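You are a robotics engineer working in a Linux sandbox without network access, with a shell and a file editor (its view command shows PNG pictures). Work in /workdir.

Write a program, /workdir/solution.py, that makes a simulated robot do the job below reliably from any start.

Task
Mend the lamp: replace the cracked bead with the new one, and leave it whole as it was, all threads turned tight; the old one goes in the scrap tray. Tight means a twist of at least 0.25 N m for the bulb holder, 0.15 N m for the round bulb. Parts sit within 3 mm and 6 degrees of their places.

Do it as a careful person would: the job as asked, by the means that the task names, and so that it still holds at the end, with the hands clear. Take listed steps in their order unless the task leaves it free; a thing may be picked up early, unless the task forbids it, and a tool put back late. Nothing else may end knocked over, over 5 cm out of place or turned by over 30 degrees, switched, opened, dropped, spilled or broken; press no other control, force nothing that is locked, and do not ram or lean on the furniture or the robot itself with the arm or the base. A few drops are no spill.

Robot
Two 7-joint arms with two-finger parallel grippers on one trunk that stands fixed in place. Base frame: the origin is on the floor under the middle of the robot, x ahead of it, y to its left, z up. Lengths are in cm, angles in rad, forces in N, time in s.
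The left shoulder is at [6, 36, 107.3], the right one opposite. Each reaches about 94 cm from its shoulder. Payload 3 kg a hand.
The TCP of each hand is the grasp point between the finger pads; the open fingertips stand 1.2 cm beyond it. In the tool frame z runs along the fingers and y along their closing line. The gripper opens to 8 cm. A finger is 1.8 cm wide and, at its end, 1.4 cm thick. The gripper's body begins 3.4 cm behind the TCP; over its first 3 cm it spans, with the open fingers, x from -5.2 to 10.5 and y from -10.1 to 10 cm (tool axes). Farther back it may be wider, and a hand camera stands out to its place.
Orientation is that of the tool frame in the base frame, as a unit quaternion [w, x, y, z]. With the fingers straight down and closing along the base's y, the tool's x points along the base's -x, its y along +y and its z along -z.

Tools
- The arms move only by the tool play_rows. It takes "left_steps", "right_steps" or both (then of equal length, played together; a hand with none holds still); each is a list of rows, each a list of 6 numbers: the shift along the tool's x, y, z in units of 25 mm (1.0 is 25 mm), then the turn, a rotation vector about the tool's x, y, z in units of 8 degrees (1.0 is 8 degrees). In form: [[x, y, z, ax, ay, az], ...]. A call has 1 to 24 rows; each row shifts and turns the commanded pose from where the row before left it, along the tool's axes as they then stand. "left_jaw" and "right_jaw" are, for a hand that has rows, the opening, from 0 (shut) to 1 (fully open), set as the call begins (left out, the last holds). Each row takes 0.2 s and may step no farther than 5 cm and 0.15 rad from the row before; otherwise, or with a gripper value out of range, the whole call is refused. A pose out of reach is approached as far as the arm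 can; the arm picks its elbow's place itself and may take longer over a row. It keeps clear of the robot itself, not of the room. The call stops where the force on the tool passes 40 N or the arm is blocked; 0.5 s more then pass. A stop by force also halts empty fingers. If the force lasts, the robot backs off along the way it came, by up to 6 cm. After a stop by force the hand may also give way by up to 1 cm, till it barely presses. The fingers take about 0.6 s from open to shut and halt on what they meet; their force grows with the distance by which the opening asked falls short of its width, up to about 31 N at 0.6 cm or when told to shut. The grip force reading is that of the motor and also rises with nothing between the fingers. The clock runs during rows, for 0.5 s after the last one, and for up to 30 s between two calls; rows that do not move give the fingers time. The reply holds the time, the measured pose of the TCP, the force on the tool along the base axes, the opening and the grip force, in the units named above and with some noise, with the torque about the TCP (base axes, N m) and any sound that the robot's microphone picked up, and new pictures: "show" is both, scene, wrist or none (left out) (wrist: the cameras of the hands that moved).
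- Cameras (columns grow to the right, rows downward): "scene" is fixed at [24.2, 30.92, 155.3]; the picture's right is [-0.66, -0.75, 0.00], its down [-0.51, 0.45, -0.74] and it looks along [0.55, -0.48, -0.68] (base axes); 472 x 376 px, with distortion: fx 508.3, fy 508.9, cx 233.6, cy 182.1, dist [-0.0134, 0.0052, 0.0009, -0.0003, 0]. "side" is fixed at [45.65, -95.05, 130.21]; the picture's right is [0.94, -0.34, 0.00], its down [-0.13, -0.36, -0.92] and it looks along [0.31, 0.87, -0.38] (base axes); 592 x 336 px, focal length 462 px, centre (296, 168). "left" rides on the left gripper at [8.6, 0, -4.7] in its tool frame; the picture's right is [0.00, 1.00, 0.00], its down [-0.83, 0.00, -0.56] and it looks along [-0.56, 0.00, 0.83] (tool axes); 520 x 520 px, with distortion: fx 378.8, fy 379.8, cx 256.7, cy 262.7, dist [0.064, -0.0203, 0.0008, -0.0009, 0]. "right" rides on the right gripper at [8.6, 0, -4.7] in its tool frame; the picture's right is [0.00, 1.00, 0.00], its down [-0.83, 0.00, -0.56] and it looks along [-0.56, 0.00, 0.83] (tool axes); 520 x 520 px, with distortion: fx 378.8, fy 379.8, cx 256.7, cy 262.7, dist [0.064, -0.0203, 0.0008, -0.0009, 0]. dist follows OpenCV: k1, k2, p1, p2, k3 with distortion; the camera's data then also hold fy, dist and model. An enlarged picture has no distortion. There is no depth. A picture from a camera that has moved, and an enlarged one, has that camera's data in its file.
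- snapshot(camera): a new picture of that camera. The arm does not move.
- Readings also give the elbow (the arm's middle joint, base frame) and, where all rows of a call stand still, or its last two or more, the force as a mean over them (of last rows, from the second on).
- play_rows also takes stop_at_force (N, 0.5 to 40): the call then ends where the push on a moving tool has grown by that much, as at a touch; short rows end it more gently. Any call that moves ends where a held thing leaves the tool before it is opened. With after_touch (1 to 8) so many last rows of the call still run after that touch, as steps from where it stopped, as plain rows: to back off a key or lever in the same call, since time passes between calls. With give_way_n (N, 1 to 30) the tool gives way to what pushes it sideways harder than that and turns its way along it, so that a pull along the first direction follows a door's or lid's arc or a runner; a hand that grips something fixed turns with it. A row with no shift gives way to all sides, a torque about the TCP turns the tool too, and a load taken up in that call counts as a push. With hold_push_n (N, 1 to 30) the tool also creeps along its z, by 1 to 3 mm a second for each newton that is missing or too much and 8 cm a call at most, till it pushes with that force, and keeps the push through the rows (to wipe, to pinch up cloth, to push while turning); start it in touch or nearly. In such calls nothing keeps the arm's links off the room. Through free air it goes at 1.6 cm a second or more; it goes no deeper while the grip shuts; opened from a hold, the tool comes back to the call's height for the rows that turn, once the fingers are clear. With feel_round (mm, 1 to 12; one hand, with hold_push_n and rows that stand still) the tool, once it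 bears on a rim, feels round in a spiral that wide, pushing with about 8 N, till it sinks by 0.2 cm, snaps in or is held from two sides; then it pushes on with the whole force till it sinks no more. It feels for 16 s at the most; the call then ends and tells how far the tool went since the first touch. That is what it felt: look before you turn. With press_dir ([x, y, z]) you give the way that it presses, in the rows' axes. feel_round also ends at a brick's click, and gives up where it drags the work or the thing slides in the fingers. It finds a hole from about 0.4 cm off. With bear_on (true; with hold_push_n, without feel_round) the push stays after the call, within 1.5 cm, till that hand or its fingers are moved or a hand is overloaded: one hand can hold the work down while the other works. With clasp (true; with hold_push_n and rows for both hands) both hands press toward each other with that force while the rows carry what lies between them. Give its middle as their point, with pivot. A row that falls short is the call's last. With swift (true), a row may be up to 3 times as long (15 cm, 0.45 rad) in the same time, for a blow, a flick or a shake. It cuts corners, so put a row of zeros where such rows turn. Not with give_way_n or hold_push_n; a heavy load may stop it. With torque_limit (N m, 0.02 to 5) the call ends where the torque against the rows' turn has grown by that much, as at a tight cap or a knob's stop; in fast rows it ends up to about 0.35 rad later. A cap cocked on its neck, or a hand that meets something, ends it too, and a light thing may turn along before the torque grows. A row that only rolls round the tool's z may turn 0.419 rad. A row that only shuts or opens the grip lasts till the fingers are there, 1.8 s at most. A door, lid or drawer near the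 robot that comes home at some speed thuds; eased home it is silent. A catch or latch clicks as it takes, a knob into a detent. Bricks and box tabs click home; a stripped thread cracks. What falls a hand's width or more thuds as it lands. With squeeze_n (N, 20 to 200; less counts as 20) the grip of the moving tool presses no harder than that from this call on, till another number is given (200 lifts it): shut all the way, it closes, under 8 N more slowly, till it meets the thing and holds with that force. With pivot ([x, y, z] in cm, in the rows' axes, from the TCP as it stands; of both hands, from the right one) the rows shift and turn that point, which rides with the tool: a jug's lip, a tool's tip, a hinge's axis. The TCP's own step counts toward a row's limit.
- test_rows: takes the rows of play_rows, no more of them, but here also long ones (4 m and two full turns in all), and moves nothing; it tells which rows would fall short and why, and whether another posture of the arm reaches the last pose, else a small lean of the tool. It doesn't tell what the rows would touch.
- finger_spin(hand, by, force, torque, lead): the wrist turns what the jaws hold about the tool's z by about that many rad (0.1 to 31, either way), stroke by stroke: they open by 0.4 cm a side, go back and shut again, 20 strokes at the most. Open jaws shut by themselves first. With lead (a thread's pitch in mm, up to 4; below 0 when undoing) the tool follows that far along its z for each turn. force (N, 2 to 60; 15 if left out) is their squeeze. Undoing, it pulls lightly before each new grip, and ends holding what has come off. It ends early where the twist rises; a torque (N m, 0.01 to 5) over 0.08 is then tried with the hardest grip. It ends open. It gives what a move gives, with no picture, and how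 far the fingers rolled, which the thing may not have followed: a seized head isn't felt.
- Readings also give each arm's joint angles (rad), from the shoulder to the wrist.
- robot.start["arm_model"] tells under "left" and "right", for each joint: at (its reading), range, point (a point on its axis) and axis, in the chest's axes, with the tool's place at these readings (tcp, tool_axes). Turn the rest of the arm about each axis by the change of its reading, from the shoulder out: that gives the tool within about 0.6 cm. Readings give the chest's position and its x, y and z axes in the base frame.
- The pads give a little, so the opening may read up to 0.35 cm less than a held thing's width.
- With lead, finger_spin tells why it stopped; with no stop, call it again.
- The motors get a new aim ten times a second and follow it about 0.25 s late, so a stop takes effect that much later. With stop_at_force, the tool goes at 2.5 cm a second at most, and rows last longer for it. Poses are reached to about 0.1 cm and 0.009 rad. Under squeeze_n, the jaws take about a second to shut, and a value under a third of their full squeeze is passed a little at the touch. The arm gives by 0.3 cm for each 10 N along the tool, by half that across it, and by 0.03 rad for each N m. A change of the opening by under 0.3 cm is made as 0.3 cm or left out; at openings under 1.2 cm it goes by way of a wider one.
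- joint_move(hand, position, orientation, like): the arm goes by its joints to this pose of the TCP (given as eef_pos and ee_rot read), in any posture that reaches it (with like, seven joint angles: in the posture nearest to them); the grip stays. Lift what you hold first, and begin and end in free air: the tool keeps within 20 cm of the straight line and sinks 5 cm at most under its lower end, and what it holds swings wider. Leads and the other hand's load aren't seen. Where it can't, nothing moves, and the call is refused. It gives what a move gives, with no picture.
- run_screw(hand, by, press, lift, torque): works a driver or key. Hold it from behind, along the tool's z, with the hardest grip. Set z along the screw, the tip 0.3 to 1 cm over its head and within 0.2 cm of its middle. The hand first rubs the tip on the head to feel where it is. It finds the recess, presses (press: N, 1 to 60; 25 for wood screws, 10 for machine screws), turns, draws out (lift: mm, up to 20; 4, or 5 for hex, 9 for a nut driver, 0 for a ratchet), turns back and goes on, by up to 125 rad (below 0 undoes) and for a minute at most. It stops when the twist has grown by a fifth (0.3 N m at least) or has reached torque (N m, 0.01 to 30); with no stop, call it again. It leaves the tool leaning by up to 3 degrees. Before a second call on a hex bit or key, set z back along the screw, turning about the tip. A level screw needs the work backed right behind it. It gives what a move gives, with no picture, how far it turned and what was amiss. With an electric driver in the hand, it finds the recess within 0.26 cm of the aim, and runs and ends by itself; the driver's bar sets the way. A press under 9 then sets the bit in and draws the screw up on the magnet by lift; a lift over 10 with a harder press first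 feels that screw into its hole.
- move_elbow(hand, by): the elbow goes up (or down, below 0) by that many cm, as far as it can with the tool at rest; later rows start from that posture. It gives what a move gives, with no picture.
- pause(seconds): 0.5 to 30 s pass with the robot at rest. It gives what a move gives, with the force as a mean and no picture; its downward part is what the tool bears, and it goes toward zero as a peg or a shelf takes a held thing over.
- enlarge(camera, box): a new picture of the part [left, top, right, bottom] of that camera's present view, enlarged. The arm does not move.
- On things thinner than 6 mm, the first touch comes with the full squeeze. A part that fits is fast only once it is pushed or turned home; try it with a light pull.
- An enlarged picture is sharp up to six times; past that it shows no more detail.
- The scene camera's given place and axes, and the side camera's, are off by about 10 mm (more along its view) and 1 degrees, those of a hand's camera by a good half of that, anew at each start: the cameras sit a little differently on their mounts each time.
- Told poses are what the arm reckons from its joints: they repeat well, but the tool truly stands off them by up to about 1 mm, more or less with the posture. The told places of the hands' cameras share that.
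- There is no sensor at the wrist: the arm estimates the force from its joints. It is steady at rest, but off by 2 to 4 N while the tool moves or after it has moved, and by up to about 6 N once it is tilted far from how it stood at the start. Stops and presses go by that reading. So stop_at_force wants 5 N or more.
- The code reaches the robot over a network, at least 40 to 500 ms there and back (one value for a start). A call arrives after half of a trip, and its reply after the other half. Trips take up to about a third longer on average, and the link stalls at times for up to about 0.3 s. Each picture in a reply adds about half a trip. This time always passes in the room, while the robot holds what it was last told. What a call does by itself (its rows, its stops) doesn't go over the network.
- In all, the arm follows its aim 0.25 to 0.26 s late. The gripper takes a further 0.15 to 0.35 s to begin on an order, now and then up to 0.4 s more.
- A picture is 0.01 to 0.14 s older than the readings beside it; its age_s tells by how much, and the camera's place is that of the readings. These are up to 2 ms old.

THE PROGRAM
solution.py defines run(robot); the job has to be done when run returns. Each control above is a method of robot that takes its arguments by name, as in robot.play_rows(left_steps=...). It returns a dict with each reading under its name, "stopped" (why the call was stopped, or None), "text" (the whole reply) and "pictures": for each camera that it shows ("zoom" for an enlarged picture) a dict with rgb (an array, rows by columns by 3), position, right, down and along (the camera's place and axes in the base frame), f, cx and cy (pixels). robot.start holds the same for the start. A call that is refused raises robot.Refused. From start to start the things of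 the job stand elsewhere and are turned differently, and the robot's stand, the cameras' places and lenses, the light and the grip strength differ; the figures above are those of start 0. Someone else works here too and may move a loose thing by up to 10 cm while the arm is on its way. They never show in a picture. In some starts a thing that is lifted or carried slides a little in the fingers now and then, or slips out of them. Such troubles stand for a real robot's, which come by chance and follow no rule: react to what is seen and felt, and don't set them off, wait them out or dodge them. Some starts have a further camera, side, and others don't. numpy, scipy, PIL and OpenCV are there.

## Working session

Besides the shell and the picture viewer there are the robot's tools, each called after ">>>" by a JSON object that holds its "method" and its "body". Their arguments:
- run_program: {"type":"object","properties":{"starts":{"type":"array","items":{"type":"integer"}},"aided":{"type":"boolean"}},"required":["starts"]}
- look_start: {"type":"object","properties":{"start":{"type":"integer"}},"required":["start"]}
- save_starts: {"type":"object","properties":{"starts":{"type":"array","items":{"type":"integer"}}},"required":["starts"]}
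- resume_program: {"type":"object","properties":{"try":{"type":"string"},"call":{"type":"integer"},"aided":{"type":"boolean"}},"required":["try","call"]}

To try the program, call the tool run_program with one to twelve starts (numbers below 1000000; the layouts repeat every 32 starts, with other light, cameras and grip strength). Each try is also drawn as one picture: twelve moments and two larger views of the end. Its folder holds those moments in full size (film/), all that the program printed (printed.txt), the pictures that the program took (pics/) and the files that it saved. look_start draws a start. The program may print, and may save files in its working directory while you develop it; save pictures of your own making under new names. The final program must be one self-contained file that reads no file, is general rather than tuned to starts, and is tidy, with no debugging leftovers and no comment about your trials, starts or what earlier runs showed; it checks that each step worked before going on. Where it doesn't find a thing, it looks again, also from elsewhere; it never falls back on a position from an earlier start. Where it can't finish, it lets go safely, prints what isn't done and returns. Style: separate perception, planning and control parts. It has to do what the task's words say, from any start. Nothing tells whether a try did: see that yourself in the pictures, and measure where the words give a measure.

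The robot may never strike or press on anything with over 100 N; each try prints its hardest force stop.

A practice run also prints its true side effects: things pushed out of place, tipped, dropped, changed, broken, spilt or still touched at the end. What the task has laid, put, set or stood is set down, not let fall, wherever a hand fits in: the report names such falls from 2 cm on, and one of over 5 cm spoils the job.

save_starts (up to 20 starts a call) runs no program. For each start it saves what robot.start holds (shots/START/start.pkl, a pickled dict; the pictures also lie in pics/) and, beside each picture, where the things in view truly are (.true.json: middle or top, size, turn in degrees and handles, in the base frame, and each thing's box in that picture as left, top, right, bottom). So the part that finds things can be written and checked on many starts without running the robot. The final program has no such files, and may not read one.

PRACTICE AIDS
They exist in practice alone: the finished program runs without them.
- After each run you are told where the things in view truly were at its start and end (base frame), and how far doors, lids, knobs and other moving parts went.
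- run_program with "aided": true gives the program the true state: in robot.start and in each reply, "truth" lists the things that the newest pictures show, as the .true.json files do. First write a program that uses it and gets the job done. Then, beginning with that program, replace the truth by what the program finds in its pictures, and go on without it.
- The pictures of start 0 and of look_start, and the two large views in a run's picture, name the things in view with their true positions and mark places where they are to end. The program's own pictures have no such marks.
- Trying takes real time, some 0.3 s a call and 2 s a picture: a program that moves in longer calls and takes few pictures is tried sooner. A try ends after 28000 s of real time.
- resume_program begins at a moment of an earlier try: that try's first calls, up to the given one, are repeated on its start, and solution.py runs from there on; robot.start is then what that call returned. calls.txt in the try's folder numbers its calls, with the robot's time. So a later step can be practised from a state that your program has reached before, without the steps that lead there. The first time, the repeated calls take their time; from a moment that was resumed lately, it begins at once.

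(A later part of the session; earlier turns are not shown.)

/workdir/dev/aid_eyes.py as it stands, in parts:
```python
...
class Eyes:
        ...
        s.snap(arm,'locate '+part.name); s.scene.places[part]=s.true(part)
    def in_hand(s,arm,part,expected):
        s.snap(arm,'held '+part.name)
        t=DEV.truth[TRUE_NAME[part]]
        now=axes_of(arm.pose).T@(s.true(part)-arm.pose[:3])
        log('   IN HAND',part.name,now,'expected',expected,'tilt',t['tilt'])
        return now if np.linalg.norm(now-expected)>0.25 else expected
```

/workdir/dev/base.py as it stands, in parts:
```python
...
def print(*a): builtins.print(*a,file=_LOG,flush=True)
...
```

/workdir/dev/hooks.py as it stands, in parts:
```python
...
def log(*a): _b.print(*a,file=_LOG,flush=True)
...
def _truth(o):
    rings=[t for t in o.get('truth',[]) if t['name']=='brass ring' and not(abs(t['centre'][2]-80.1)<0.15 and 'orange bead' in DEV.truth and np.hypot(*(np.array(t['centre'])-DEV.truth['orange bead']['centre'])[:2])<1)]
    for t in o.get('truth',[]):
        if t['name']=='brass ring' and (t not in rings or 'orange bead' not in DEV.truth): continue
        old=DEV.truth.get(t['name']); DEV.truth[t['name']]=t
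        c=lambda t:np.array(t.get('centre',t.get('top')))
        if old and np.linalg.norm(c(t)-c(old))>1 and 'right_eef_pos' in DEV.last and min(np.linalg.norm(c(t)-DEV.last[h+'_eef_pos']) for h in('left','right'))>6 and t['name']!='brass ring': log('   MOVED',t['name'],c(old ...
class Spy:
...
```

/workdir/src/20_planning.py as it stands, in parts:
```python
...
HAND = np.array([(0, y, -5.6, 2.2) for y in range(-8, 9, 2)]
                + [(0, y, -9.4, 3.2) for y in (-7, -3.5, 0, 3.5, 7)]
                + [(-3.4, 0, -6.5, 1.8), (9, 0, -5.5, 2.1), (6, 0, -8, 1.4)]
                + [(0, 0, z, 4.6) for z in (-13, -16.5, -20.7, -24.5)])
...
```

```bash
cd /workdir && for s in 2 4 6 7 10 12; do echo "=== $s"; grep "IN HAND\|MOVED" runs/020_start$s/log.txt | cut -c4-120 | sed 's/IN HAND//; s/expected/e/' ; done
```

```text
=== 2
MOVED drying tea towel [72.  49.1 95.2] -> [ 63.9  49.8 118.6] None
MOVED drying tea towel [ 63.9  49.8 118.6] -> [72.  49.1 95.2] None
MOVED drying tea towel [72.  49.1 95.2] -> [ 63.9  49.8 118.6] None
MOVED drying tea towel [ 63.9  49.8 118.6] -> [72.  49.1 95.2] None
MOVED drying tea towel [72.  49.1 95.2] -> [ 63.9  49.8 118.6] None
MOVED drying tea towel [ 63.9  49.8 118.6] -> [72.  49.1 95.2] None
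MOVED drying tea towel [72.  49.1 95.2] -> [ 63.9  49.8 118.6] None
MOVED drying tea towel [ 63.9  49.8 118.6] -> [72.  49.1 95.2] None
MOVED drying tea towel [72.  49.1 95.2] -> [ 63.9  49.8 118.6] None
MOVED drying tea towel [ 63.9  49.8 118.6] -> [72.  49.1 95.2] None
MOVED drying tea towel [72.  49.1 95.2] -> [ 63.9  49.8 118.6] None
MOVED drying tea towel [ 63.9  49.8 118.6] -> [72.  49.1 95.2] None
MOVED drying tea towel [72.  49.1 95.2] -> [ 63.9  49.8 118.6] None
MOVED drying tea towel [ 63.9  49.8 118.6] -> [72.  49.1 95.2] None
MOVED drying tea towel [72.  49.1 95.2] -> [ 63.9  49.8 118.6] None
 lamp top [ 0.08 -0.01  6.7 ] e [0.04 0.01 6.59] tilt 1
MOVED silver valve [ 80.2 -39.7  79.1] -> [ 80.2 -46.3  79.1] 0
MOVED silver valve [ 80.2 -46.3  79.1] -> [ 80.2 -39.7  79.1] 0
MOVED silver valve [ 80.2 -39.7  79.1] -> [ 80.2 -46.3  79.1] 0
 lamp top [-0.06 -0.06  6.62] e [0.04 0.01 6.59] tilt 2
MOVED silver valve [ 80.2 -46.3  79.1] -> [ 80.2 -39.7  79.1] 0
MOVED silver valve [ 80.2 -39.7  79.1] -> [ 80.2 -46.3  79.1] 0
MOVED silver valve [ 80.2 -46.3  79.1] -> [ 80.2 -39.7  79.1] 0
MOVED silver valve [ 80.2 -39.7  79.1] -> [ 80.2 -46.3  79.1] 0
MOVED silver valve [ 80.2 -46.3  79.1] -> [ 80.2 -39.7  79.1] 0
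MOVED silver valve [ 80.2 -39.7  79.1] -> [ 80.2 -46.3  79.1] 0
MOVED silver valve [ 80.2 -46.3  79.1] -> [ 80.2 -39.7  79.1] 0
MOVED silver valve [ 80.2 -39.7  79.1] -> [ 80.2 -46.3  79.1] 0
MOVED silver valve [ 80.2 -46.3  79.1] -> [ 80.2 -39.7  79.1] 0
MOVED silver valve [ 80.2 -39.7  79.1] -> [ 80.2 -46.3  79.1] 0
 collar [-0.01 -0.03  1.35] e [-0.01 -0.03  1.32] tilt 0
MOVED silver valve [ 80.2 -46.3  79.1] -> [ 80.2 -39.7  79.1] 0
MOVED silver valve [ 80.2 -39.7  79.1] -> [ 80.2 -46.3  79.1] 0
MOVED silver valve [ 80.2 -46.3  79.1] -> [ 80.2 -39.7  79.1] 0
MOVED silver valve [ 80.2 -39.7  79.1] -> [ 80.2 -46.3  79.1] 0
 collar [-0.05 -0.09  1.38] e [-0.01 -0.03  1.32] tilt 0
MOVED silver valve [ 80.2 -46.3  79.1] -> [ 80.2 -39.7  79.1] 0
MOVED silver valve [ 80.2 -39.7  79.1] -> [ 80.2 -46.3  79.1] 0
MOVED silver valve [ 80.2 -46.3  79.1] -> [ 80.2 -39.7  79.1] 0
MOVED silver valve [ 80.2 -39.7  79.1] -> [ 80.2 -46.3  79.1] 0
MOVED silver valve [ 80.2 -46.3  79.1] -> [ 80.2 -39.7  79.1] 0
MOVED silver valve [ 80.2 -39.7  79.1] -> [ 80.2 -46.3  79.1] 0
MOVED silver valve [ 80.2 -46.3  79.1] -> [ 80.2 -39.7  79.1] 0
MOVED silver valve [ 80.2 -39.7  79.1] -> [ 80.2 -46.3  79.1] 0
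MOVED silver valve [ 80.2 -46.3  79.1] -> [ 80.2 -39.7  79.1] 0
MOVED silver valve [ 80.2 -39.7  79.1] -> [ 80.2 -46.3  79.1] 0
 ring [ 0.05 -0.03  1.36] e [0.04 0.01 1.35] tilt 0
MOVED silver valve [ 80.2 -46.3  79.1] -> [ 80.2 -39.7  79.1] 0
MOVED silver valve [ 80.2 -39.7  79.1] -> [ 87.4 -43.   79.1] 0
MOVED silver valve [ 87.4 -43.   79.1] -> [ 80.2 -46.3  79.1] 0
MOVED silver valve [ 80.2 -46.3  79.1] -> [ 80.2 -39.7  79.1] 0
MOVED silver valve [ 80.2 -39.7  79.1] -> [ 87.4 -43.   79.1] 0
 ring [ 0.1  -0.07  1.4 ] e [0.04 0.01 1.35] tilt 0
MOVED silver valve [ 87.4 -43.   79.1] -> [ 80.2 -46.3  79.1] 0
MOVED silver valve [ 80.2 -46.3  79.1] -> [ 80.2 -39.7  79.1] 0
MOVED silver valve [ 80.2 -39.7  79.1] -> [ 87.4 -43.   79.1] 0
MOVED silver valve [ 87.4 -43.   79.1] -> [ 80.2 -46.3  79.1] 0
MOVED silver valve [ 80.2 -46.3  79.1] -> [ 80.2 -39.7  79.1] 0
MOVED silver valve [ 80.2 -39.7  79.1] -> [ 87.4 -43.   79.1] 0
MOVED silver valve [ 87.4 -43.   79.1] -> [ 80.2 -46.3  79.1] 0
MOVED silver valve [ 80.2 -46.3  79.1] -> [ 80.2 -39.7  79.1] 0
MOVED silver valve [ 80.2 -39.7  79.1] -> [ 87.4 -43.   79.1] 0
MOVED silver valve [ 87.4 -43.   79.1] -> [ 80.2 -46.3  79.1] 0
MOVED silver valve [ 80.2 -46.3  79.1] -> [ 80.2 -39.7  79.1] 0
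MOVED silver valve [ 80.2 -39.7  79.1] -> [ 87.4 -43.   79.1] 0
MOVED silver valve [ 87.4 -43.   79.1] -> [ 80.2 -46.3  79.1] 0
MOVED silver valve [ 80.2 -46.3  79.1] -> [ 80.2 -39.7  79.1] 0
MOVED silver valve [ 80.2 -39.7  79.1] -> [ 87.4 -43.   79.1] 0
 cracked bead [-0.02 -0.09  3.25] e [-0.01  0.01  3.24] tilt 0
MOVED drying tea towel [ 63.9  49.8 118.6] -> [72.  49.1 95.2] None
MOVED drying tea towel [72.  49.1 95.2] -> [ 63.9  49.8 118.6] None
MOVED drying tea towel [ 63.9  49.8 118.6] -> [72.  49.1 95.2] None
 cracked bead [ 0.21 -0.02  3.28] e [-0.01  0.01  3.24] tilt 8
MOVED drying tea towel [72.  49.1 95.2] -> [ 63.9  49.8 118.6] None
MOVED drying tea towel [ 63.9  49.8 118.6] -> [72.  49.1 95.2] None
MOVED drying tea towel [72.  49.1 95.2] -> [ 63.9  49.8 118.6] None
MOVED drying tea towel [ 63.9  49.8 118.6] -> [72.  49.1 95.2] None
MOVED drying tea towel [72.  49.1 95.2] -> [ 63.9  49.8 118.6] None
MOVED drying tea towel [ 63.9  49.8 118.6] -> [72.  49.1 95.2] None
MOVED drying tea towel [72.  49.1 95.2] -> [ 63.9  49.8 118.6] None
MOVED drying tea towel [ 63.9  49.8 118.6] -> [72.  49.1 95.2] None
MOVED drying tea towel [72.  49.1 95.2] -> [ 63.9  49.8 118.6] None
MOVED drying tea towel [ 63.9  49.8 118.6] -> [72.  49.1 95.2] None
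MOVED drying tea towel [72.  49.1 95.2] -> [ 63.9  49.8 118.6] None
MOVED drying tea towel [ 63.9  49.8 118.6] -> [72.  49.1 95.2] None
MOVED drying tea towel [72.  49.1 95.2] -> [ 63.9  49.8 118.6] None
MOVED drying tea towel [ 63.9  49.8 118.6] -> [72.  49.1 95.2] None
MOVED drying tea towel [72.  49.1 95.2] -> [ 63.9  49.8 118.6] None
MOVED drying tea towel [ 63.9  49.8 118.6] -> [72.  49.1 95.2] None
MOVED drying tea towel [72.  49.1 95.2] -> [ 63.9  49.8 118.6] None
MOVED drying tea towel [ 63.9  49.8 118.6] -> [72.  49.1 95.2] None
MOVED drying tea towel [72.  49.1 95.2] -> [ 63.9  49.8 118.6] None
MOVED drying tea towel [ 63.9  49.8 118.6] -> [72.  49.1 95.2] None
MOVED drying tea towel [72.  49.1 95.2] -> [ 63.9  49.8 118.6] None
MOVED drying tea towel [ 63.9  49.8 118.6] -> [72.  49.1 95.2] None
MOVED drying tea towel [72.  49.1 95.2] -> [ 63.9  49.8 118.6] None
MOVED drying tea towel [ 63.9  49.8 118.6] -> [72.  49.1 95.2] None
MOVED drying tea towel [72.  49.1 95.2] -> [ 63.9  49.8 118.6] None
MOVED drying tea towel [ 63.9  49.8 118.6] -> [72.  49.1 95.2] None
MOVED drying tea towel [72.  49.1 95.2] -> [ 63.9  49.8 118.6] None
MOVED drying tea towel [ 63.9  49.8 118.6] -> [72.  49.1 95.2] None
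 new bead [0.04 0.01 3.06] e [-0.02  0.02  3.09] tilt 0
MOVED drying tea towel [72.  49.1 95.2] -> [ 63.9  49.8 118.6] None
 new bead [ 0.09 -0.06  3.05] e [-0.02  0.02  3.09] tilt 0
MOVED silver valve [ 87.4 -43.   79.1] -> [ 80.2 -46.3  79.1] 0
MOVED silver valve [ 80.2 -46.3  79.1] -> [ 80.2 -39.7  79.1] 0
MOVED silver valve [ 80.2 -39.7  79.1] -> [ 87.4 -43.   79.1] 0
MOVED silver valve [ 87.4 -43.   79.1] -> [ 80.2 -46.3  79.1] 0
MOVED silver valve [ 80.2 -46.3  79.1] -> [ 80.2 -39.7  79.1] 0
MOVED silver valve [ 80.2 -39.7  79.1] -> [ 87.4 -43.   79.1] 0
MOVED silver valve [ 87.4 -43.   79.1] -> [ 80.2 -46.3  79.1] 0
MOVED silver valve [ 80.2 -46.3  79.1] -> [ 80.2 -39.7  79.1] 0
MOVED silver valve [ 80.2 -39.7  79.1] -> [ 87.4 -43.   79.1] 0
MOVED silver valve [ 87.4 -43.   79.1] -> [ 80.2 -46.3  79.1] 0
MOVED silver valve [ 80.2 -46.3  79.1] -> [ 80.2 -39.7  79.1] 0
MOVED silver valve [ 80.2 -39.7  79.1] -> [ 87.4 -43.   79.1] 0
MOVED silver valve [ 87.4 -43.   79.1] -> [ 80.2 -46.3  79.1] 0
MOVED silver valve [ 80.2 -46.3  79.1] -> [ 80.2 -39.7  79.1] 0
MOVED silver valve [ 80.2 -39.7  79.1] -> [ 87.4 -43.   79.1] 0
MOVED silver valve [ 87.4 -43.   79.1] -> [ 80.2 -46.3  79.1] 0
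MOVED silver valve [ 80.2 -46.3  79.1] -> [ 80.2 -39.7  79.1] 0
MOVED silver valve [ 80.2 -39.7  79.1] -> [ 87.4 -43.   79.1] 0
MOVED silver valve [ 87.4 -43.   79.1] -> [ 80.2 -46.3  79.1] 0
MOVED silver valve [ 80.2 -46.3  79.1] -> [ 80.2 -39.7  79.1] 0
MOVED silver valve [ 80.2 -39.7  79.1] -> [ 87.4 -43.   79.1] 0
MOVED silver valve [ 87.4 -43.   79.1] -> [ 80.2 -46.3  79.1] 0
MOVED silver valve [ 80.2 -46.3  79.1] -> [ 80.2 -39.7  79.1] 0
MOVED silver valve [ 80.2 -39.7  79.1] -> [ 87.4 -43.   79.1] 0
 ring [-0.04  0.02  1.4 ] e [-0.09  0.04  1.39] tilt 0
 ring [ 0.01 -0.06  1.34] e [-0.09  0.04  1.39] tilt 0
MOVED silver valve [ 87.4 -43.   79.1] -> [ 80.2 -39.7  79.1] 0
MOVED silver valve [ 80.2 -39.7  79.1] -> [ 80.2 -46.3  79.1] 0
MOVED silver valve [ 80.2 -46.3  79.1] -> [ 80.2 -39.7  79.1] 0
MOVED silver valve [ 80.2 -39.7  79.1] -> [ 80.2 -46.3  79.1] 0
MOVED silver valve [ 80.2 -46.3  79.1] -> [ 80.2 -39.7  79.1] 0
MOVED silver valve [ 80.2 -39.7  79.1] -> [ 80.2 -46.3  79.1] 0
MOVED silver valve [ 80.2 -46.3  79.1] -> [ 80.2 -39.7  79.1] 0
MOVED silver valve [ 80.2 -39.7  79.1] -> [ 80.2 -46.3  79.1] 0
MOVED silver valve [ 80.2 -46.3  79.1] -> [ 80.2 -39.7  79.1] 0
MOVED silver valve [ 80.2 -39.7  79.1] -> [ 80.2 -46.3  79.1] 0
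MOVED silver valve [ 80.2 -46.3  79.1] -> [ 80.2 -39.7  79.1] 0
MOVED silver valve [ 80.2 -39.7  79.1] -> [ 80.2 -46.3  79.1] 0
MOVED silver valve [ 80.2 -46.3  79.1] -> [ 80.2 -39.7  79.1] 0
MOVED silver valve [ 80.2 -39.7  79.1] -> [ 80.2 -46.3  79.1] 0
MOVED silver valve [ 80.2 -46.3  79.1] -> [ 80.2 -39.7  79.1] 0
MOVED silver valve [ 80.2 -39.7  79.1] -> [ 80.2 -46.3  79.1] 0
 collar [ 0.02 -0.05  1.33] e [0.01 0.02 1.33] tilt 0
 collar [ 0.07 -0.09  1.32] e [0.01 0.02 1.33] tilt 0
MOVED silver valve [ 80.2 -46.3  79.1] -> [ 80.2 -39.7  79.1] 0
MOVED silver valve [ 80.2 -39.7  79.1] -> [ 80.2 -46.3  79.1] 0
MOVED silver valve [ 80.2 -46.3  79.1] -> [ 80.2 -39.7  79.1] 0
MOVED silver valve [ 80.2 -39.7  79.1] -> [ 80.2 -46.3  79.1] 0
MOVED silver valve [ 80.2 -46.3  79.1] -> [ 80.2 -39.7  79.1] 0
MOVED silver valve [ 80.2 -39.7  79.1] -> [ 80.2 -46.3  79.1] 0
MOVED silver valve [ 80.2 -46.3  79.1] -> [ 80.2 -39.7  79.1] 0
MOVED silver valve [ 80.2 -39.7  79.1] -> [ 80.2 -46.3  79.1] 0
MOVED silver valve [ 80.2 -46.3  79.1] -> [ 80.2 -39.7  79.1] 0
MOVED silver valve [ 80.2 -39.7  79.1] -> [ 80.2 -46.3  79.1] 0
MOVED silver valve [ 80.2 -46.3  79.1] -> [ 80.2 -39.7  79.1] 0
MOVED silver valve [ 80.2 -39.7  79.1] -> [ 80.2 -46.3  79.1] 0
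MOVED silver valve [ 80.2 -46.3  79.1] -> [ 80.2 -39.7  79.1] 0
MOVED silver valve [ 80.2 -39.7  79.1] -> [ 80.2 -46.3  79.1] 0
MOVED silver valve [ 80.2 -46.3  79.1] -> [ 80.2 -39.7  79.1] 0
MOVED silver valve [ 80.2 -39.7  79.1] -> [ 80.2 -46.3  79.1] 0
 lamp top [-0.05  0.1   6.49] e [0.   0.03 6.57] tilt 1
 lamp top [ 0.14 -0.01  6.55] e [0.   0.03 6.57] tilt 1
MOVED silver valve [ 80.2 -46.3  79.1] -> [ 80.2 -39.7  79.1] 0
MOVED silver valve [ 80.2 -39.7  79.1] -> [ 80.2 -46.3  79.1] 0
MOVED drying tea towel [ 63.9  49.8 118.6] -> [72.  49.1 95.2] None
MOVED drying tea towel [72.  49.1 95.2] -> [ 63.9  49.8 118.6] None
MOVED drying tea towel [ 63.9  49.8 118.6] -> [72.  49.1 95.2] None
MOVED drying tea towel [72.  49.1 95.2] -> [ 63.9  49.8 118.6] None
MOVED drying tea towel [ 63.9  49.8 118.6] -> [72.  49.1 95.2] None
=== 4
MOVED drying tea towel [72.  34.1 95.2] -> [ 63.9  34.8 118.6] None
MOVED drying tea towel [ 63.9  34.8 118.6] -> [72.  34.1 95.2] None
MOVED drying tea towel [72.  34.1 95.2] -> [ 63.9  34.8 118.6] None
MOVED drying tea towel [ 63.9  34.8 118.6] -> [72.  34.1 95.2] None
MOVED drying tea towel [72.  34.1 95.2] -> [ 63.9  34.8 118.6] None
MOVED drying tea towel [ 63.9  34.8 118.6] -> [72.  34.1 95.2] None
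MOVED drying tea towel [72.  34.1 95.2] -> [ 63.9  34.8 118.6] None
MOVED drying tea towel [ 63.9  34.8 118.6] -> [72.  34.1 95.2] None
MOVED drying tea towel [72.  34.1 95.2] -> [ 63.9  34.8 118.6] None
MOVED drying tea towel [ 63.9  34.8 118.6] -> [72.  34.1 95.2] None
MOVED drying tea towel [72.  34.1 95.2] -> [ 63.9  34.8 118.6] None
MOVED drying tea towel [ 63.9  34.8 118.6] -> [72.  34.1 95.2] None
MOVED drying tea towel [72.  34.1 95.2] -> [ 63.9  34.8 118.6] None
MOVED drying tea towel [ 63.9  34.8 118.6] -> [72.  34.1 95.2] None
MOVED drying tea towel [72.  34.1 95.2] -> [ 63.9  34.8 118.6] None
MOVED drying tea towel [ 63.9  34.8 118.6] -> [72.  34.1 95.2] None
MOVED drying tea towel [72.  34.1 95.2] -> [ 63.9  34.8 118.6] None
MOVED drying tea towel [ 63.9  34.8 118.6] -> [72.  34.1 95.2] None
MOVED drying tea towel [72.  34.1 95.2] -> [ 63.9  34.8 118.6] None
MOVED drying tea towel [ 63.9  34.8 118.6] -> [72.  34.1 95.2] None
MOVED drying tea towel [72.  34.1 95.2] -> [ 63.9  34.8 118.6] None
MOVED drying tea towel [ 63.9  34.8 118.6] -> [72.  34.1 95.2] None
MOVED drying tea towel [72.  34.1 95.2] -> [ 63.9  34.8 118.6] None
MOVED drying tea towel [ 63.9  34.8 118.6] -> [72.  34.1 95.2] None
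MOVED drying tea towel [72.  34.1 95.2] -> [ 63.9  34.8 118.6] None
MOVED drying tea towel [ 63.9  34.8 118.6] -> [72.  34.1 95.2] None
MOVED drying tea towel [72.  34.1 95.2] -> [ 63.9  34.8 118.6] None
MOVED drying tea towel [ 63.9  34.8 118.6] -> [72.  34.1 95.2] None
MOVED drying tea towel [72.  34.1 95.2] -> [ 63.9  34.8 118.6] None
MOVED drying tea towel [ 63.9  34.8 118.6] -> [72.  34.1 95.2] None
MOVED drying tea towel [72.  34.1 95.2] -> [ 63.9  34.8 118.6] None
MOVED drying tea towel [ 63.9  34.8 118.6] -> [72.  34.1 95.2] None
MOVED drying tea towel [72.  34.1 95.2] -> [ 63.9  34.8 118.6] None
MOVED drying tea towel [ 63.9  34.8 118.6] -> [72.  34.1 95.2] None
MOVED drying tea towel [72.  34.1 95.2] -> [ 63.9  34.8 118.6] None
MOVED drying tea towel [ 63.9  34.8 118.6] -> [72.  34.1 95.2] None
MOVED drying tea towel [72.  34.1 95.2] -> [ 63.9  34.8 118.6] None
MOVED drying tea towel [ 63.9  34.8 118.6] -> [72.  34.1 95.2] None
MOVED drying tea towel [72.  34.1 95.2] -> [ 63.9  34.8 118.6] None
MOVED drying tea towel [ 63.9  34.8 118.6] -> [72.  34.1 95.2] None
MOVED drying tea towel [72.  34.1 95.2] -> [ 63.9  34.8 118.6] None
MOVED drying tea towel [ 63.9  34.8 118.6] -> [72.  34.1 95.2] None
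MOVED drying tea towel [72.  34.1 95.2] -> [ 63.9  34.8 118.6] None
MOVED drying tea towel [ 63.9  34.8 118.6] -> [72.  34.1 95.2] None
MOVED drying tea towel [72.  34.1 95.2] -> [ 63.9  34.8 118.6] None
MOVED drying tea towel [ 63.9  34.8 118.6] -> [72.  34.1 95.2] None
MOVED drying tea towel [72.  34.1 95.2] -> [ 63.9  34.8 118.6] None
MOVED drying tea towel [ 63.9  34.8 118.6] -> [72.  34.1 95.2] None
MOVED drying tea towel [72.  34.1 95.2] -> [ 63.9  34.8 118.6] None
MOVED drying tea towel [ 63.9  34.8 118.6] -> [72.  34.1 95.2] None
MOVED drying tea towel [72.  34.1 95.2] -> [ 63.9  34.8 118.6] None
MOVED drying tea towel [ 63.9  34.8 118.6] -> [72.  34.1 95.2] None
MOVED drying tea towel [72.  34.1 95.2] -> [ 63.9  34.8 118.6] None
MOVED drying tea towel [ 63.9  34.8 118.6] -> [72.  34.1 95.2] None
MOVED drying tea towel [72.  34.1 95.2] -> [ 63.9  34.8 118.6] None
MOVED drying tea towel [ 63.9  34.8 118.6] -> [72.  34.1 95.2] None
MOVED drying tea towel [72.  34.1 95.2] -> [ 63.9  34.8 118.6] None
< truncated lines 233-913 >
...silver valve [ 85.2 -44.7  79.1] -> [ 85.2 -51.3  79.1] 0
MOVED silver valve [ 85.2 -51.3  79.1] -> [ 92.4 -48.   79.1] 0
MOVED silver valve [ 92.4 -48.   79.1] -> [ 85.2 -44.7  79.1] 0
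MOVED silver valve [ 85.2 -44.7  79.1] -> [ 85.2 -51.3  79.1] 0
MOVED silver valve [ 85.2 -51.3  79.1] -> [ 92.4 -48.   79.1] 0
MOVED silver valve [ 92.4 -48.   79.1] -> [ 85.2 -44.7  79.1] 0
MOVED silver valve [ 85.2 -44.7  79.1] -> [ 85.2 -51.3  79.1] 0
MOVED silver valve [ 85.2 -51.3  79.1] -> [ 92.4 -48.   79.1] 0
MOVED silver valve [ 92.4 -48.   79.1] -> [ 85.2 -44.7  79.1] 0
MOVED silver valve [ 85.2 -44.7  79.1] -> [ 85.2 -51.3  79.1] 0
MOVED silver valve [ 85.2 -51.3  79.1] -> [ 92.4 -48.   79.1] 0
MOVED silver valve [ 92.4 -48.   79.1] -> [ 85.2 -44.7  79.1] 0
MOVED silver valve [ 85.2 -44.7  79.1] -> [ 85.2 -51.3  79.1] 0
MOVED silver valve [ 85.2 -51.3  79.1] -> [ 92.4 -48.   79.1] 0
MOVED silver valve [ 92.4 -48.   79.1] -> [ 85.2 -44.7  79.1] 0
MOVED silver valve [ 85.2 -44.7  79.1] -> [ 85.2 -51.3  79.1] 0
MOVED silver valve [ 85.2 -51.3  79.1] -> [ 92.4 -48.   79.1] 0
MOVED silver valve [ 92.4 -48.   79.1] -> [ 85.2 -44.7  79.1] 0
MOVED silver valve [ 85.2 -44.7  79.1] -> [ 85.2 -51.3  79.1] 0
MOVED silver valve [ 85.2 -51.3  79.1] -> [ 92.4 -48.   79.1] 0
MOVED silver valve [ 92.4 -48.   79.1] -> [ 85.2 -44.7  79.1] 0
MOVED silver valve [ 85.2 -44.7  79.1] -> [ 85.2 -51.3  79.1] 0
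MOVED silver valve [ 85.2 -51.3  79.1] -> [ 92.4 -48.   79.1] 0
MOVED silver valve [ 92.4 -48.   79.1] -> [ 85.2 -44.7  79.1] 0
MOVED silver valve [ 85.2 -44.7  79.1] -> [ 85.2 -51.3  79.1] 0
MOVED silver valve [ 85.2 -51.3  79.1] -> [ 92.4 -48.   79.1] 0
 collar [-0.05  0.01  1.29] e [-0.01 -0.09  1.4 ] tilt 0
MOVED silver valve [ 92.4 -48.   79.1] -> [ 85.2 -44.7  79.1] 0
 collar [-0.01  0.09  1.45] e [-0.01 -0.09  1.4 ] tilt 0
MOVED silver valve [ 85.2 -44.7  79.1] -> [ 85.2 -51.3  79.1] 0
MOVED silver valve [ 85.2 -51.3  79.1] -> [ 85.2 -44.7  79.1] 0
MOVED silver valve [ 85.2 -44.7  79.1] -> [ 85.2 -51.3  79.1] 0
MOVED silver valve [ 85.2 -51.3  79.1] -> [ 85.2 -44.7  79.1] 0
MOVED silver valve [ 85.2 -44.7  79.1] -> [ 85.2 -51.3  79.1] 0
MOVED silver valve [ 85.2 -51.3  79.1] -> [ 85.2 -44.7  79.1] 0
MOVED silver valve [ 85.2 -44.7  79.1] -> [ 85.2 -51.3  79.1] 0
MOVED silver valve [ 85.2 -51.3  79.1] -> [ 85.2 -44.7  79.1] 0
MOVED silver valve [ 85.2 -44.7  79.1] -> [ 85.2 -51.3  79.1] 0
MOVED silver valve [ 85.2 -51.3  79.1] -> [ 85.2 -44.7  79.1] 0
MOVED silver valve [ 85.2 -44.7  79.1] -> [ 85.2 -51.3  79.1] 0
MOVED silver valve [ 85.2 -51.3  79.1] -> [ 85.2 -44.7  79.1] 0
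MOVED silver valve [ 85.2 -44.7  79.1] -> [ 85.2 -51.3  79.1] 0
MOVED silver valve [ 85.2 -51.3  79.1] -> [ 85.2 -44.7  79.1] 0
MOVED silver valve [ 85.2 -44.7  79.1] -> [ 85.2 -51.3  79.1] 0
MOVED silver valve [ 85.2 -51.3  79.1] -> [ 85.2 -44.7  79.1] 0
MOVED silver valve [ 85.2 -44.7  79.1] -> [ 85.2 -51.3  79.1] 0
 lamp top [-0.03 -0.06  6.5 ] e [ 0.03 -0.05  6.54] tilt 1
MOVED silver valve [ 85.2 -51.3  79.1] -> [ 85.2 -44.7  79.1] 0
 lamp top [ 0.03 -0.07  6.62] e [ 0.03 -0.05  6.54] tilt 1
MOVED drying tea towel [ 68.9  44.8 118.6] -> [77.  44.1 95.2] None
MOVED drying tea towel [77.  44.1 95.2] -> [ 68.9  44.8 118.6] None
MOVED drying tea towel [ 68.9  44.8 118.6] -> [77.  44.1 95.2] None
MOVED drying tea towel [77.  44.1 95.2] -> [ 68.9  44.8 118.6] None
MOVED drying tea towel [ 68.9  44.8 118.6] -> [77.  44.1 95.2] None
MOVED drying tea towel [77.  44.1 95.2] -> [ 68.9  44.8 118.6] None
MOVED drying tea towel [ 68.9  44.8 118.6] -> [77.  44.1 95.2] None
=== 12
MOVED silver valve [ 87.4 -43.   79.1] -> [ 80.2 -39.7  79.1] 0
MOVED drying tea towel [ 63.9  49.8 118.6] -> [72.  49.1 95.2] None
MOVED silver valve [ 80.2 -39.7  79.1] -> [ 80.2 -46.3  79.1] 0
MOVED drying tea towel [72.  49.1 95.2] -> [ 63.9  49.8 118.6] None
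MOVED drying tea towel [ 63.9  49.8 118.6] -> [72.  49.1 95.2] None
MOVED drying tea towel [72.  49.1 95.2] -> [ 63.9  49.8 118.6] None
MOVED drying tea towel [ 63.9  49.8 118.6] -> [72.  49.1 95.2] None
MOVED drying tea towel [72.  49.1 95.2] -> [ 63.9  49.8 118.6] None
MOVED drying tea towel [ 63.9  49.8 118.6] -> [72.  49.1 95.2] None
MOVED drying tea towel [72.  49.1 95.2] -> [ 63.9  49.8 118.6] None
MOVED drying tea towel [ 63.9  49.8 118.6] -> [72.  49.1 95.2] None
MOVED drying tea towel [72.  49.1 95.2] -> [ 63.9  49.8 118.6] None
MOVED drying tea towel [ 63.9  49.8 118.6] -> [72.  49.1 95.2] None
MOVED drying tea towel [72.  49.1 95.2] -> [ 63.9  49.8 118.6] None
MOVED drying tea towel [ 63.9  49.8 118.6] -> [72.  49.1 95.2] None
MOVED drying tea towel [72.  49.1 95.2] -> [ 63.9  49.8 118.6] None
 lamp top [ 0.07 -0.02  6.58] e [ 0.06 -0.05  6.62] tilt 0
MOVED silver valve [ 80.2 -46.3  79.1] -> [ 80.2 -39.7  79.1] 0
MOVED silver valve [ 80.2 -39.7  79.1] -> [ 80.2 -46.3  79.1] 0
MOVED silver valve [ 80.2 -46.3  79.1] -> [ 80.2 -39.7  79.1] 0
MOVED silver valve [ 80.2 -39.7  79.1] -> [ 80.2 -46.3  79.1] 0
 lamp top [-0.01 -0.06  6.59] e [ 0.06 -0.05  6.62] tilt 0
MOVED silver valve [ 80.2 -46.3  79.1] -> [ 80.2 -39.7  79.1] 0
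MOVED silver valve [ 80.2 -39.7  79.1] -> [ 80.2 -46.3  79.1] 0
MOVED silver valve [ 80.2 -46.3  79.1] -> [ 80.2 -39.7  79.1] 0
MOVED silver valve [ 80.2 -39.7  79.1] -> [ 80.2 -46.3  79.1] 0
 collar [0.   0.04 1.4 ] e [-0.04 -0.04  1.34] tilt 0
MOVED silver valve [ 80.2 -46.3  79.1] -> [ 80.2 -39.7  79.1] 0
MOVED silver valve [ 80.2 -39.7  79.1] -> [ 80.2 -46.3  79.1] 0
MOVED silver valve [ 80.2 -46.3  79.1] -> [ 80.2 -39.7  79.1] 0
MOVED silver valve [ 80.2 -39.7  79.1] -> [ 80.2 -46.3  79.1] 0
 collar [-0.01 -0.04  1.35] e [-0.04 -0.04  1.34] tilt 0
MOVED silver valve [ 80.2 -46.3  79.1] -> [ 80.2 -39.7  79.1] 0
MOVED silver valve [ 80.2 -39.7  79.1] -> [ 80.2 -46.3  79.1] 0
MOVED silver valve [ 80.2 -46.3  79.1] -> [ 80.2 -39.7  79.1] 0
MOVED silver valve [ 80.2 -39.7  79.1] -> [ 80.2 -46.3  79.1] 0
MOVED silver valve [ 80.2 -46.3  79.1] -> [ 80.2 -39.7  79.1] 0
MOVED silver valve [ 80.2 -39.7  79.1] -> [ 80.2 -46.3  79.1] 0
MOVED silver valve [ 80.2 -46.3  79.1] -> [ 80.2 -39.7  79.1] 0
MOVED silver valve [ 80.2 -39.7  79.1] -> [ 80.2 -46.3  79.1] 0
MOVED silver valve [ 80.2 -46.3  79.1] -> [ 80.2 -39.7  79.1] 0
MOVED silver valve [ 80.2 -39.7  79.1] -> [ 80.2 -46.3  79.1] 0
 ring [-0.01  0.05  1.41] e [-0.05  0.07  1.42] tilt 0
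MOVED silver valve [ 80.2 -46.3  79.1] -> [ 80.2 -39.7  79.1] 0
MOVED silver valve [ 80.2 -39.7  79.1] -> [ 87.4 -43.   79.1] 0
MOVED silver valve [ 87.4 -43.   79.1] -> [ 80.2 -46.3  79.1] 0
MOVED silver valve [ 80.2 -46.3  79.1] -> [ 80.2 -39.7  79.1] 0
MOVED silver valve [ 80.2 -39.7  79.1] -> [ 87.4 -43.   79.1] 0
 ring [ 0.02 -0.    1.5 ] e [-0.05  0.07  1.42] tilt 0
MOVED silver valve [ 87.4 -43.   79.1] -> [ 80.2 -46.3  79.1] 0
MOVED silver valve [ 80.2 -46.3  79.1] -> [ 80.2 -39.7  79.1] 0
MOVED silver valve [ 80.2 -39.7  79.1] -> [ 87.4 -43.   79.1] 0
MOVED silver valve [ 87.4 -43.   79.1] -> [ 80.2 -46.3  79.1] 0
MOVED silver valve [ 80.2 -46.3  79.1] -> [ 80.2 -39.7  79.1] 0
MOVED silver valve [ 80.2 -39.7  79.1] -> [ 87.4 -43.   79.1] 0
MOVED silver valve [ 87.4 -43.   79.1] -> [ 80.2 -46.3  79.1] 0
MOVED silver valve [ 80.2 -46.3  79.1] -> [ 80.2 -39.7  79.1] 0
MOVED silver valve [ 80.2 -39.7  79.1] -> [ 87.4 -43.   79.1] 0
MOVED silver valve [ 87.4 -43.   79.1] -> [ 80.2 -46.3  79.1] 0
MOVED silver valve [ 80.2 -46.3  79.1] -> [ 80.2 -39.7  79.1] 0
MOVED silver valve [ 80.2 -39.7  79.1] -> [ 87.4 -43.   79.1] 0
MOVED silver valve [ 87.4 -43.   79.1] -> [ 80.2 -46.3  79.1] 0
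MOVED silver valve [ 80.2 -46.3  79.1] -> [ 80.2 -39.7  79.1] 0
MOVED silver valve [ 80.2 -39.7  79.1] -> [ 87.4 -43.   79.1] 0
 cracked bead [0.04 0.07 3.27] e [0.   0.03 3.25] tilt 0
MOVED drying tea towel [ 63.9  49.8 118.6] -> [72.  49.1 95.2] None
MOVED drying tea towel [72.  49.1 95.2] -> [ 63.9  49.8 118.6] None
MOVED drying tea towel [ 63.9  49.8 118.6] -> [72.  49.1 95.2] None
 cracked bead [0.34 0.28 3.2 ] e [0.   0.03 3.25] tilt 14
MOVED drying tea towel [72.  49.1 95.2] -> [ 63.9  49.8 118.6] None
MOVED drying tea towel [ 63.9  49.8 118.6] -> [72.  49.1 95.2] None
MOVED drying tea towel [72.  49.1 95.2] -> [ 63.9  49.8 118.6] None
MOVED drying tea towel [ 63.9  49.8 118.6] -> [72.  49.1 95.2] None
MOVED drying tea towel [72.  49.1 95.2] -> [ 63.9  49.8 118.6] None
MOVED drying tea towel [ 63.9  49.8 118.6] -> [72.  49.1 95.2] None
MOVED drying tea towel [72.  49.1 95.2] -> [ 63.9  49.8 118.6] None
MOVED drying tea towel [ 63.9  49.8 118.6] -> [72.  49.1 95.2] None
MOVED drying tea towel [72.  49.1 95.2] -> [ 63.9  49.8 118.6] None
MOVED drying tea towel [ 63.9  49.8 118.6] -> [72.  49.1 95.2] None
MOVED drying tea towel [72.  49.1 95.2] -> [ 63.9  49.8 118.6] None
MOVED drying tea towel [ 63.9  49.8 118.6] -> [72.  49.1 95.2] None
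MOVED new bead [65.  10.9 75.7] -> [57.4  7.2 75.7] 0
MOVED drying tea towel [72.  49.1 95.2] -> [ 63.9  49.8 118.6] None
MOVED drying tea towel [ 63.9  49.8 118.6] -> [72.  49.1 95.2] None
MOVED drying tea towel [72.  49.1 95.2] -> [ 63.9  49.8 118.6] None
MOVED drying tea towel [ 63.9  49.8 118.6] -> [72.  49.1 95.2] None
MOVED new bead [57.4  7.2 75.7] -> [56.   6.5 75.7] 0
MOVED drying tea towel [72.  49.1 95.2] -> [ 63.9  49.8 118.6] None
MOVED drying tea towel [ 63.9  49.8 118.6] -> [72.  49.1 95.2] None
MOVED drying tea towel [72.  49.1 95.2] -> [ 63.9  49.8 118.6] None
MOVED drying tea towel [ 63.9  49.8 118.6] -> [72.  49.1 95.2] None
MOVED drying tea towel [72.  49.1 95.2] -> [ 63.9  49.8 118.6] None
MOVED drying tea towel [ 63.9  49.8 118.6] -> [72.  49.1 95.2] None
MOVED drying tea towel [72.  49.1 95.2] -> [ 63.9  49.8 118.6] None
MOVED drying tea towel [ 63.9  49.8 118.6] -> [72.  49.1 95.2] None
MOVED drying tea towel [72.  49.1 95.2] -> [ 63.9  49.8 118.6] None
MOVED drying tea towel [ 63.9  49.8 118.6] -> [72.  49.1 95.2] None
MOVED drying tea towel [72.  49.1 95.2] -> [ 63.9  49.8 118.6] None
MOVED drying tea towel [ 63.9  49.8 118.6] -> [72.  49.1 95.2] None
MOVED drying tea towel [72.  49.1 95.2] -> [ 63.9  49.8 118.6] None
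MOVED drying tea towel [ 63.9  49.8 118.6] -> [72.  49.1 95.2] None
MOVED drying tea towel [72.  49.1 95.2] -> [ 63.9  49.8 118.6] None
MOVED drying tea towel [ 63.9  49.8 118.6] -> [72.  49.1 95.2] None
MOVED drying tea towel [72.  49.1 95.2] -> [ 63.9  49.8 118.6] None
MOVED drying tea towel [ 63.9  49.8 118.6] -> [72.  49.1 95.2] None
MOVED drying tea towel [72.  49.1 95.2] -> [ 63.9  49.8 118.6] None
MOVED drying tea towel [ 63.9  49.8 118.6] -> [72.  49.1 95.2] None
MOVED drying tea towel [72.  49.1 95.2] -> [ 63.9  49.8 118.6] None
MOVED drying tea towel [ 63.9  49.8 118.6] -> [72.  49.1 95.2] None
 new bead [0.07 0.01 3.11] e [-0.01 -0.05  3.13] tilt 0
MOVED drying tea towel [72.  49.1 95.2] -> [ 63.9  49.8 118.6] None
 new bead [0.05 0.01 3.18] e [-0.01 -0.05  3.13] tilt 1
MOVED silver valve [ 87.4 -43.   79.1] -> [ 80.2 -46.3  79.1] 0
MOVED silver valve [ 80.2 -46.3  79.1] -> [ 80.2 -39.7  79.1] 0
MOVED silver valve [ 80.2 -39.7  79.1] -> [ 87.4 -43.   79.1] 0
MOVED silver valve [ 87.4 -43.   79.1] -> [ 80.2 -46.3  79.1] 0
MOVED silver valve [ 80.2 -46.3  79.1] -> [ 80.2 -39.7  79.1] 0
MOVED silver valve [ 80.2 -39.7  79.1] -> [ 87.4 -43.   79.1] 0
MOVED silver valve [ 87.4 -43.   79.1] -> [ 80.2 -46.3  79.1] 0
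MOVED silver valve [ 80.2 -46.3  79.1] -> [ 80.2 -39.7  79.1] 0
MOVED silver valve [ 80.2 -39.7  79.1] -> [ 87.4 -43.   79.1] 0
MOVED silver valve [ 87.4 -43.   79.1] -> [ 80.2 -46.3  79.1] 0
MOVED silver valve [ 80.2 -46.3  79.1] -> [ 80.2 -39.7  79.1] 0
MOVED silver valve [ 80.2 -39.7  79.1] -> [ 87.4 -43.   79.1] 0
MOVED silver valve [ 87.4 -43.   79.1] -> [ 80.2 -46.3  79.1] 0
MOVED silver valve [ 80.2 -46.3  79.1] -> [ 80.2 -39.7  79.1] 0
MOVED silver valve [ 80.2 -39.7  79.1] -> [ 87.4 -43.   79.1] 0
MOVED silver valve [ 87.4 -43.   79.1] -> [ 80.2 -46.3  79.1] 0
MOVED silver valve [ 80.2 -46.3  79.1] -> [ 80.2 -39.7  79.1] 0
MOVED silver valve [ 80.2 -39.7  79.1] -> [ 87.4 -43.   79.1] 0
MOVED silver valve [ 87.4 -43.   79.1] -> [ 80.2 -46.3  79.1] 0
MOVED silver valve [ 80.2 -46.3  79.1] -> [ 80.2 -39.7  79.1] 0
MOVED silver valve [ 80.2 -39.7  79.1] -> [ 87.4 -43.   79.1] 0
MOVED silver valve [ 87.4 -43.   79.1] -> [ 80.2 -46.3  79.1] 0
MOVED silver valve [ 80.2 -46.3  79.1] -> [ 80.2 -39.7  79.1] 0
MOVED silver valve [ 80.2 -39.7  79.1] -> [ 87.4 -43.   79.1] 0
MOVED silver valve [ 87.4 -43.   79.1] -> [ 80.2 -46.3  79.1] 0
MOVED silver valve [ 80.2 -46.3  79.1] -> [ 80.2 -39.7  79.1] 0
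MOVED silver valve [ 80.2 -39.7  79.1] -> [ 87.4 -43.   79.1] 0
 ring [-0.04  0.04  1.37] e [-0.05  0.06  1.36] tilt 0
 ring [-0.07  0.01  1.32] e [-0.05  0.06  1.36] tilt 0
MOVED silver valve [ 87.4 -43.   79.1] -> [ 80.2 -39.7  79.1] 0
MOVED silver valve [ 80.2 -39.7  79.1] -> [ 80.2 -46.3  79.1] 0
MOVED silver valve [ 80.2 -46.3  79.1] -> [ 80.2 -39.7  79.1] 0
MOVED silver valve [ 80.2 -39.7  79.1] -> [ 80.2 -46.3  79.1] 0
MOVED silver valve [ 80.2 -46.3  79.1] -> [ 80.2 -39.7  79.1] 0
MOVED silver valve [ 80.2 -39.7  79.1] -> [ 80.2 -46.3  79.1] 0
MOVED silver valve [ 80.2 -46.3  79.1] -> [ 80.2 -39.7  79.1] 0
MOVED silver valve [ 80.2 -39.7  79.1] -> [ 80.2 -46.3  79.1] 0
MOVED silver valve [ 80.2 -46.3  79.1] -> [ 80.2 -39.7  79.1] 0
MOVED silver valve [ 80.2 -39.7  79.1] -> [ 80.2 -46.3  79.1] 0
MOVED silver valve [ 80.2 -46.3  79.1] -> [ 80.2 -39.7  79.1] 0
MOVED silver valve [ 80.2 -39.7  79.1] -> [ 80.2 -46.3  79.1] 0
MOVED silver valve [ 80.2 -46.3  79.1] -> [ 80.2 -39.7  79.1] 0
MOVED silver valve [ 80.2 -39.7  79.1] -> [ 80.2 -46.3  79.1] 0
MOVED silver valve [ 80.2 -46.3  79.1] -> [ 80.2 -39.7  79.1] 0
MOVED silver valve [ 80.2 -39.7  79.1] -> [ 80.2 -46.3  79.1] 0
MOVED silver valve [ 80.2 -46.3  79.1] -> [ 80.2 -39.7  79.1] 0
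MOVED silver valve [ 80.2 -39.7  79.1] -> [ 80.2 -46.3  79.1] 0
 collar [0.04 0.01 1.39] e [-0.02 -0.03  1.35] tilt 0
 collar [0.03 0.06 1.3 ] e [-0.02 -0.03  1.35] tilt 0
MOVED silver valve [ 80.2 -46.3  79.1] -> [ 80.2 -39.7  79.1] 0
MOVED silver valve [ 80.2 -39.7  79.1] -> [ 80.2 -46.3  79.1] 0
MOVED silver valve [ 80.2 -46.3  79.1] -> [ 80.2 -39.7  79.1] 0
MOVED silver valve [ 80.2 -39.7  79.1] -> [ 80.2 -46.3  79.1] 0
MOVED silver valve [ 80.2 -46.3  79.1] -> [ 80.2 -39.7  79.1] 0
MOVED silver valve [ 80.2 -39.7  79.1] -> [ 80.2 -46.3  79.1] 0
MOVED silver valve [ 80.2 -46.3  79.1] -> [ 80.2 -39.7  79.1] 0
 lamp top [-0.03  0.1   6.55] e [-0.03  0.09  6.61] tilt 1
 lamp top [-0.06  0.05  6.63] e [-0.03  0.09  6.61] tilt 1
MOVED silver valve [ 80.2 -39.7  79.1] -> [ 80.2 -46.3  79.1] 0
MOVED drying tea towel [ 63.9  49.8 118.6] -> [72.  49.1 95.2] None
MOVED drying tea towel [72.  49.1 95.2] -> [ 63.9  49.8 118.6] None
MOVED drying tea towel [ 63.9  49.8 118.6] -> [72.  49.1 95.2] None
MOVED drying tea towel [72.  49.1 95.2] -> [ 63.9  49.8 118.6] None
MOVED drying tea towel [ 63.9  49.8 118.6] -> [72.  49.1 95.2] None
```

```bash
cd /workdir && sed -i "s/and t\['name'\]!='brass ring': log/and t['name'] in('new bead','scrap','orange bead'): log/" dev/hooks.py && sed -i '/MOVED \(silver\|drying\)/d' runs/020_start*/log.txt && cat > dev/troubles.py <<'E'
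import sys,re,glob,numpy as np
for d in sys.argv[1:]:
    out=[]
    for l in open(d+'/log.txt'):
        if 'MOVED' in l or l.startswith('!'): out.append(l.strip()[:100])
        m=re.search(r'IN HAND (.*?) \[(.*?)\] expected \[(.*?)\] tilt (\d+)',l)
        if m:
            a,b=[np.array(x.split(),float) for x in m.group(2,3)]
            if np.linalg.norm(a-b)>0.22 and not(m.group(1)=='cracked bead' and int(m.group(4))>5) or 3<int(m.group(4)) and m.group(1)!='cracked bead': out.append(f'slid {m.group(1)} {(a-b).round(2)} tilt {m.group(4)}')
    print(d[5:],' | '.join(out[:9]))
E
python dev/troubles.py runs/020_start*; for s in 1 3 5; do echo "=== $s"; grep -v "^END" runs/020_start$s/log.txt | tail -5 | cut -c1-170; done; echo === 8; grep -v "^END\|choose\|plan_" runs/020_start8/log.txt | tail -32 | head -26| cut -c1-130
```

```text
020_start1 slid lamp top [-0.12 -0.26  0.01] tilt 0 | ! take Slipped the ring slipped out of the fingers
020_start10 
020_start11 slid ring [-0.11 -0.08  0.25] tilt 1 | ! take Slipped the cracked bead slipped out of the fingers
020_start12 MOVED new bead [65.  10.9 75.7] -> [57.4  7.2 75.7] 0 | MOVED new bead [57.4  7.2 75.7] -> [56.   6.5 75.7] 0
020_start2 
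020_start3 MOVED green enamel shade [ 75.9 -32.5  93. ] -> [ 76.4 -33.8  76.9] 0 | MOVED bulb holder [ 75.9 -32.6  91.8] -> [ 76.4 -33.9  75.7] 0 | MOVED round bulb [ 76.  -32.5  95.5] -> [ 76.4 -33.9  79.3] 0 | ! travel Slipped the lamp top slipped out of the fingers | ! set_aside Slipped the lamp top slipped out of the fingers
020_start4 
020_start5 slid lamp top [0.17 0.08 0.13] tilt 1 | ! put_on_rod Slipped the ring slipped out of the fingers
020_start6 slid ring [-0.05 -0.06  0.34] tilt 0 | slid ring [0.05 0.   0.63] tilt 0
020_start7 
020_start8 slid new bead [-0.72  0.03  0.17] tilt 26 | ! put_on_rod Trouble the new bead did not go down to its seat
020_start9 ! take Slipped the cracked bead slipped out of the fingers
=== 1
      [129] 258.1 r n1  [68.57  3.41 85.35] F [-1.3 -0.5  0.6] M 0.03 w 4.37 q4 1.33 q7 0.14
> shut_on right ring
      [130] 260.3 r n1 right_jaw=0.00 [68.56  3.41 85.34] F [-1.6 -0.8  0.5] M 0.06 w 2.67 q4 1.33 q7 0.14
      [131] 262.8 r n11 stop_at_force=8 [68.51  3.44 88.39] F [0.3 0.  0.1] M -0.25 w 0.0 q4 1.34 q7 0.14 stopped in row 8 (right hand): the held thing left the tool; the
! take Slipped the ring slipped out of the fingers
=== 3
   MOVED bulb holder [ 75.9 -32.6  91.8] -> [ 76.4 -33.9  75.7] 0
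   MOVED round bulb [ 76.  -32.5  95.5] -> [ 76.4 -33.9  79.3] 0
      [100] 167.2 r n19  [ 75.98 -35.16  96.87] F [ 0.8  0.  -1.5] M -0.04 w 0.0 q4 1.51 q7 -0.75 heard: thud stopped in row 6 (right hand): the held thing left the tool;
! travel Slipped the lamp top slipped out of the fingers
! set_aside Slipped the lamp top slipped out of the fingers
=== 5
> put_on_rod right
> choose right [ 79.8 -11.2  84. ] 1.40 4.20 (lamp base)
< choose ([ 79.8  -11.2   85.4    0.     0.     0.32], 2.50) cpu 0.0
      [193] 304.8 r n20  [ 65.41 -47.19  91.45] F [-0.9 -0.7  1. ] M 0.1 w 0.0 q4 2.01 q7 -0.04 stopped in row 5 (right hand): the held thing left the tool; the commanded
! put_on_rod Slipped the ring slipped out of the fingers
=== 8
> lower right [ 72.98 -40.32  76.93   0.3   -0.34   0.74]
      [169] 294.3 r n11 stop_at_force=8 [ 72.84 -40.31  77.75] F [-0.5  0.8 -2. ] M -0.02 w 4.49 q4 1.91 q7 -0.83
      [170] 297.4 r n18 stop_at_force=5 [ 72.89 -40.27  76.94] F [-0.2  1.5  0.4] M -0.12 w 4.49 q4 1.90 q7 -0.83 stopped in row 1
< lower 0.01 cpu 0.0
> let_go right
      [171] 298.5 r n1 right_jaw=0.75 [ 72.89 -40.27  76.94] F [0.  1.4 0.2] M -0.11 w 6.0 q4 1.90 q7 -0.83
      [172] 299.6 r n2  [ 71.13 -41.76  81.36] F [ 1.1  2.6 -1.8] M -0.14 w 6.0 q4 2.00 q7 -0.85
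> take right new bead
> reach_for right new bead
> travel right [ 72.85 -40.25  77.     0.32  -0.32   0.74]
      [174] 303.6 r n11 right_jaw=0.77 [ 71.26 -41.84  81.49] F [ 2.1  1.8 -0.6] M -0.11 w 6.29 q4 1.98 q7 -0.88
      [176] 304.7 r n1  [ 71.24 -41.86  81.5 ] F [ 2.2  1.8 -0.7] M -0.11 w 6.29 q4 1.98 q7 -0.88
      [177] 307.8 r n12 stop_at_force=8 [ 72.84 -40.22  76.95] F [ 1.9  1.8 -0.4] M 0.03 w 6.29 q4 1.89 q7 -0.86
      [178] 308.7 r n1  [ 72.84 -40.21  76.95] F [ 1.7  1.9 -0.4] M -0.05 w 6.29 q4 1.89 q7 -0.86
> shut_on right new bead
      [179] 310.5 r n1 right_jaw=0.00 [ 72.83 -40.2   76.95] F [ 1.6  1.8 -0.4] M -0.02 w 4.47 q4 1.89 q7 -0.86
      [180] 311.4 r n1  [ 72.8  -40.17  78.42] F [ 1.3  2.4 -2.4] M 0.0 w 4.47 q4 1.91 q7 -0.86
   IN HAND new bead [0.72 0.04 2.9 ] expected [ 0.73 -0.05  2.92] tilt 1
> put_on_rod right
      [182] 315.6 r n16  [ 71.78 -12.87  93.59] F [ 0.2  0.2 -2. ] M 0.08 w 4.47 q4 1.57 q7 0.20
   IN HAND new bead [ 0.01 -0.02  3.09] expected [ 0.73 -0.05  2.92] tilt 26
      [185] 317.1 r n1  [ 71.79 -12.87  90.87] F [ 0.3  2.2 -3.7] M 0.05 w 4.47 q4 1.58 q7 0.21
      [186] 318.2 r n2  [ 71.93 -12.9   90.97] F [ 0.7  1.8 -4. ] M -0.05 w 4.47 q4 1.57 q7 0.20
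      [187] 320.5 r n18 stop_at_force=5 [ 71.99 -12.9   90.52] F [ 0.9  1.5 -1.5] M 0.11 w 4.47 q4 1.57 q7 0.21 stopped in row 8 (
      [188] 327.5 r n3 hold_push_n=6 feel_round=5 [ 72.12 -12.9   89.14] F [1.1 0.8 2.2] M 0.02 w 4.47 q4 1.55 q7 0.21 the right t
> lower right [ 72.12 -12.9   83.69  -0.     0.01   0.34]
```

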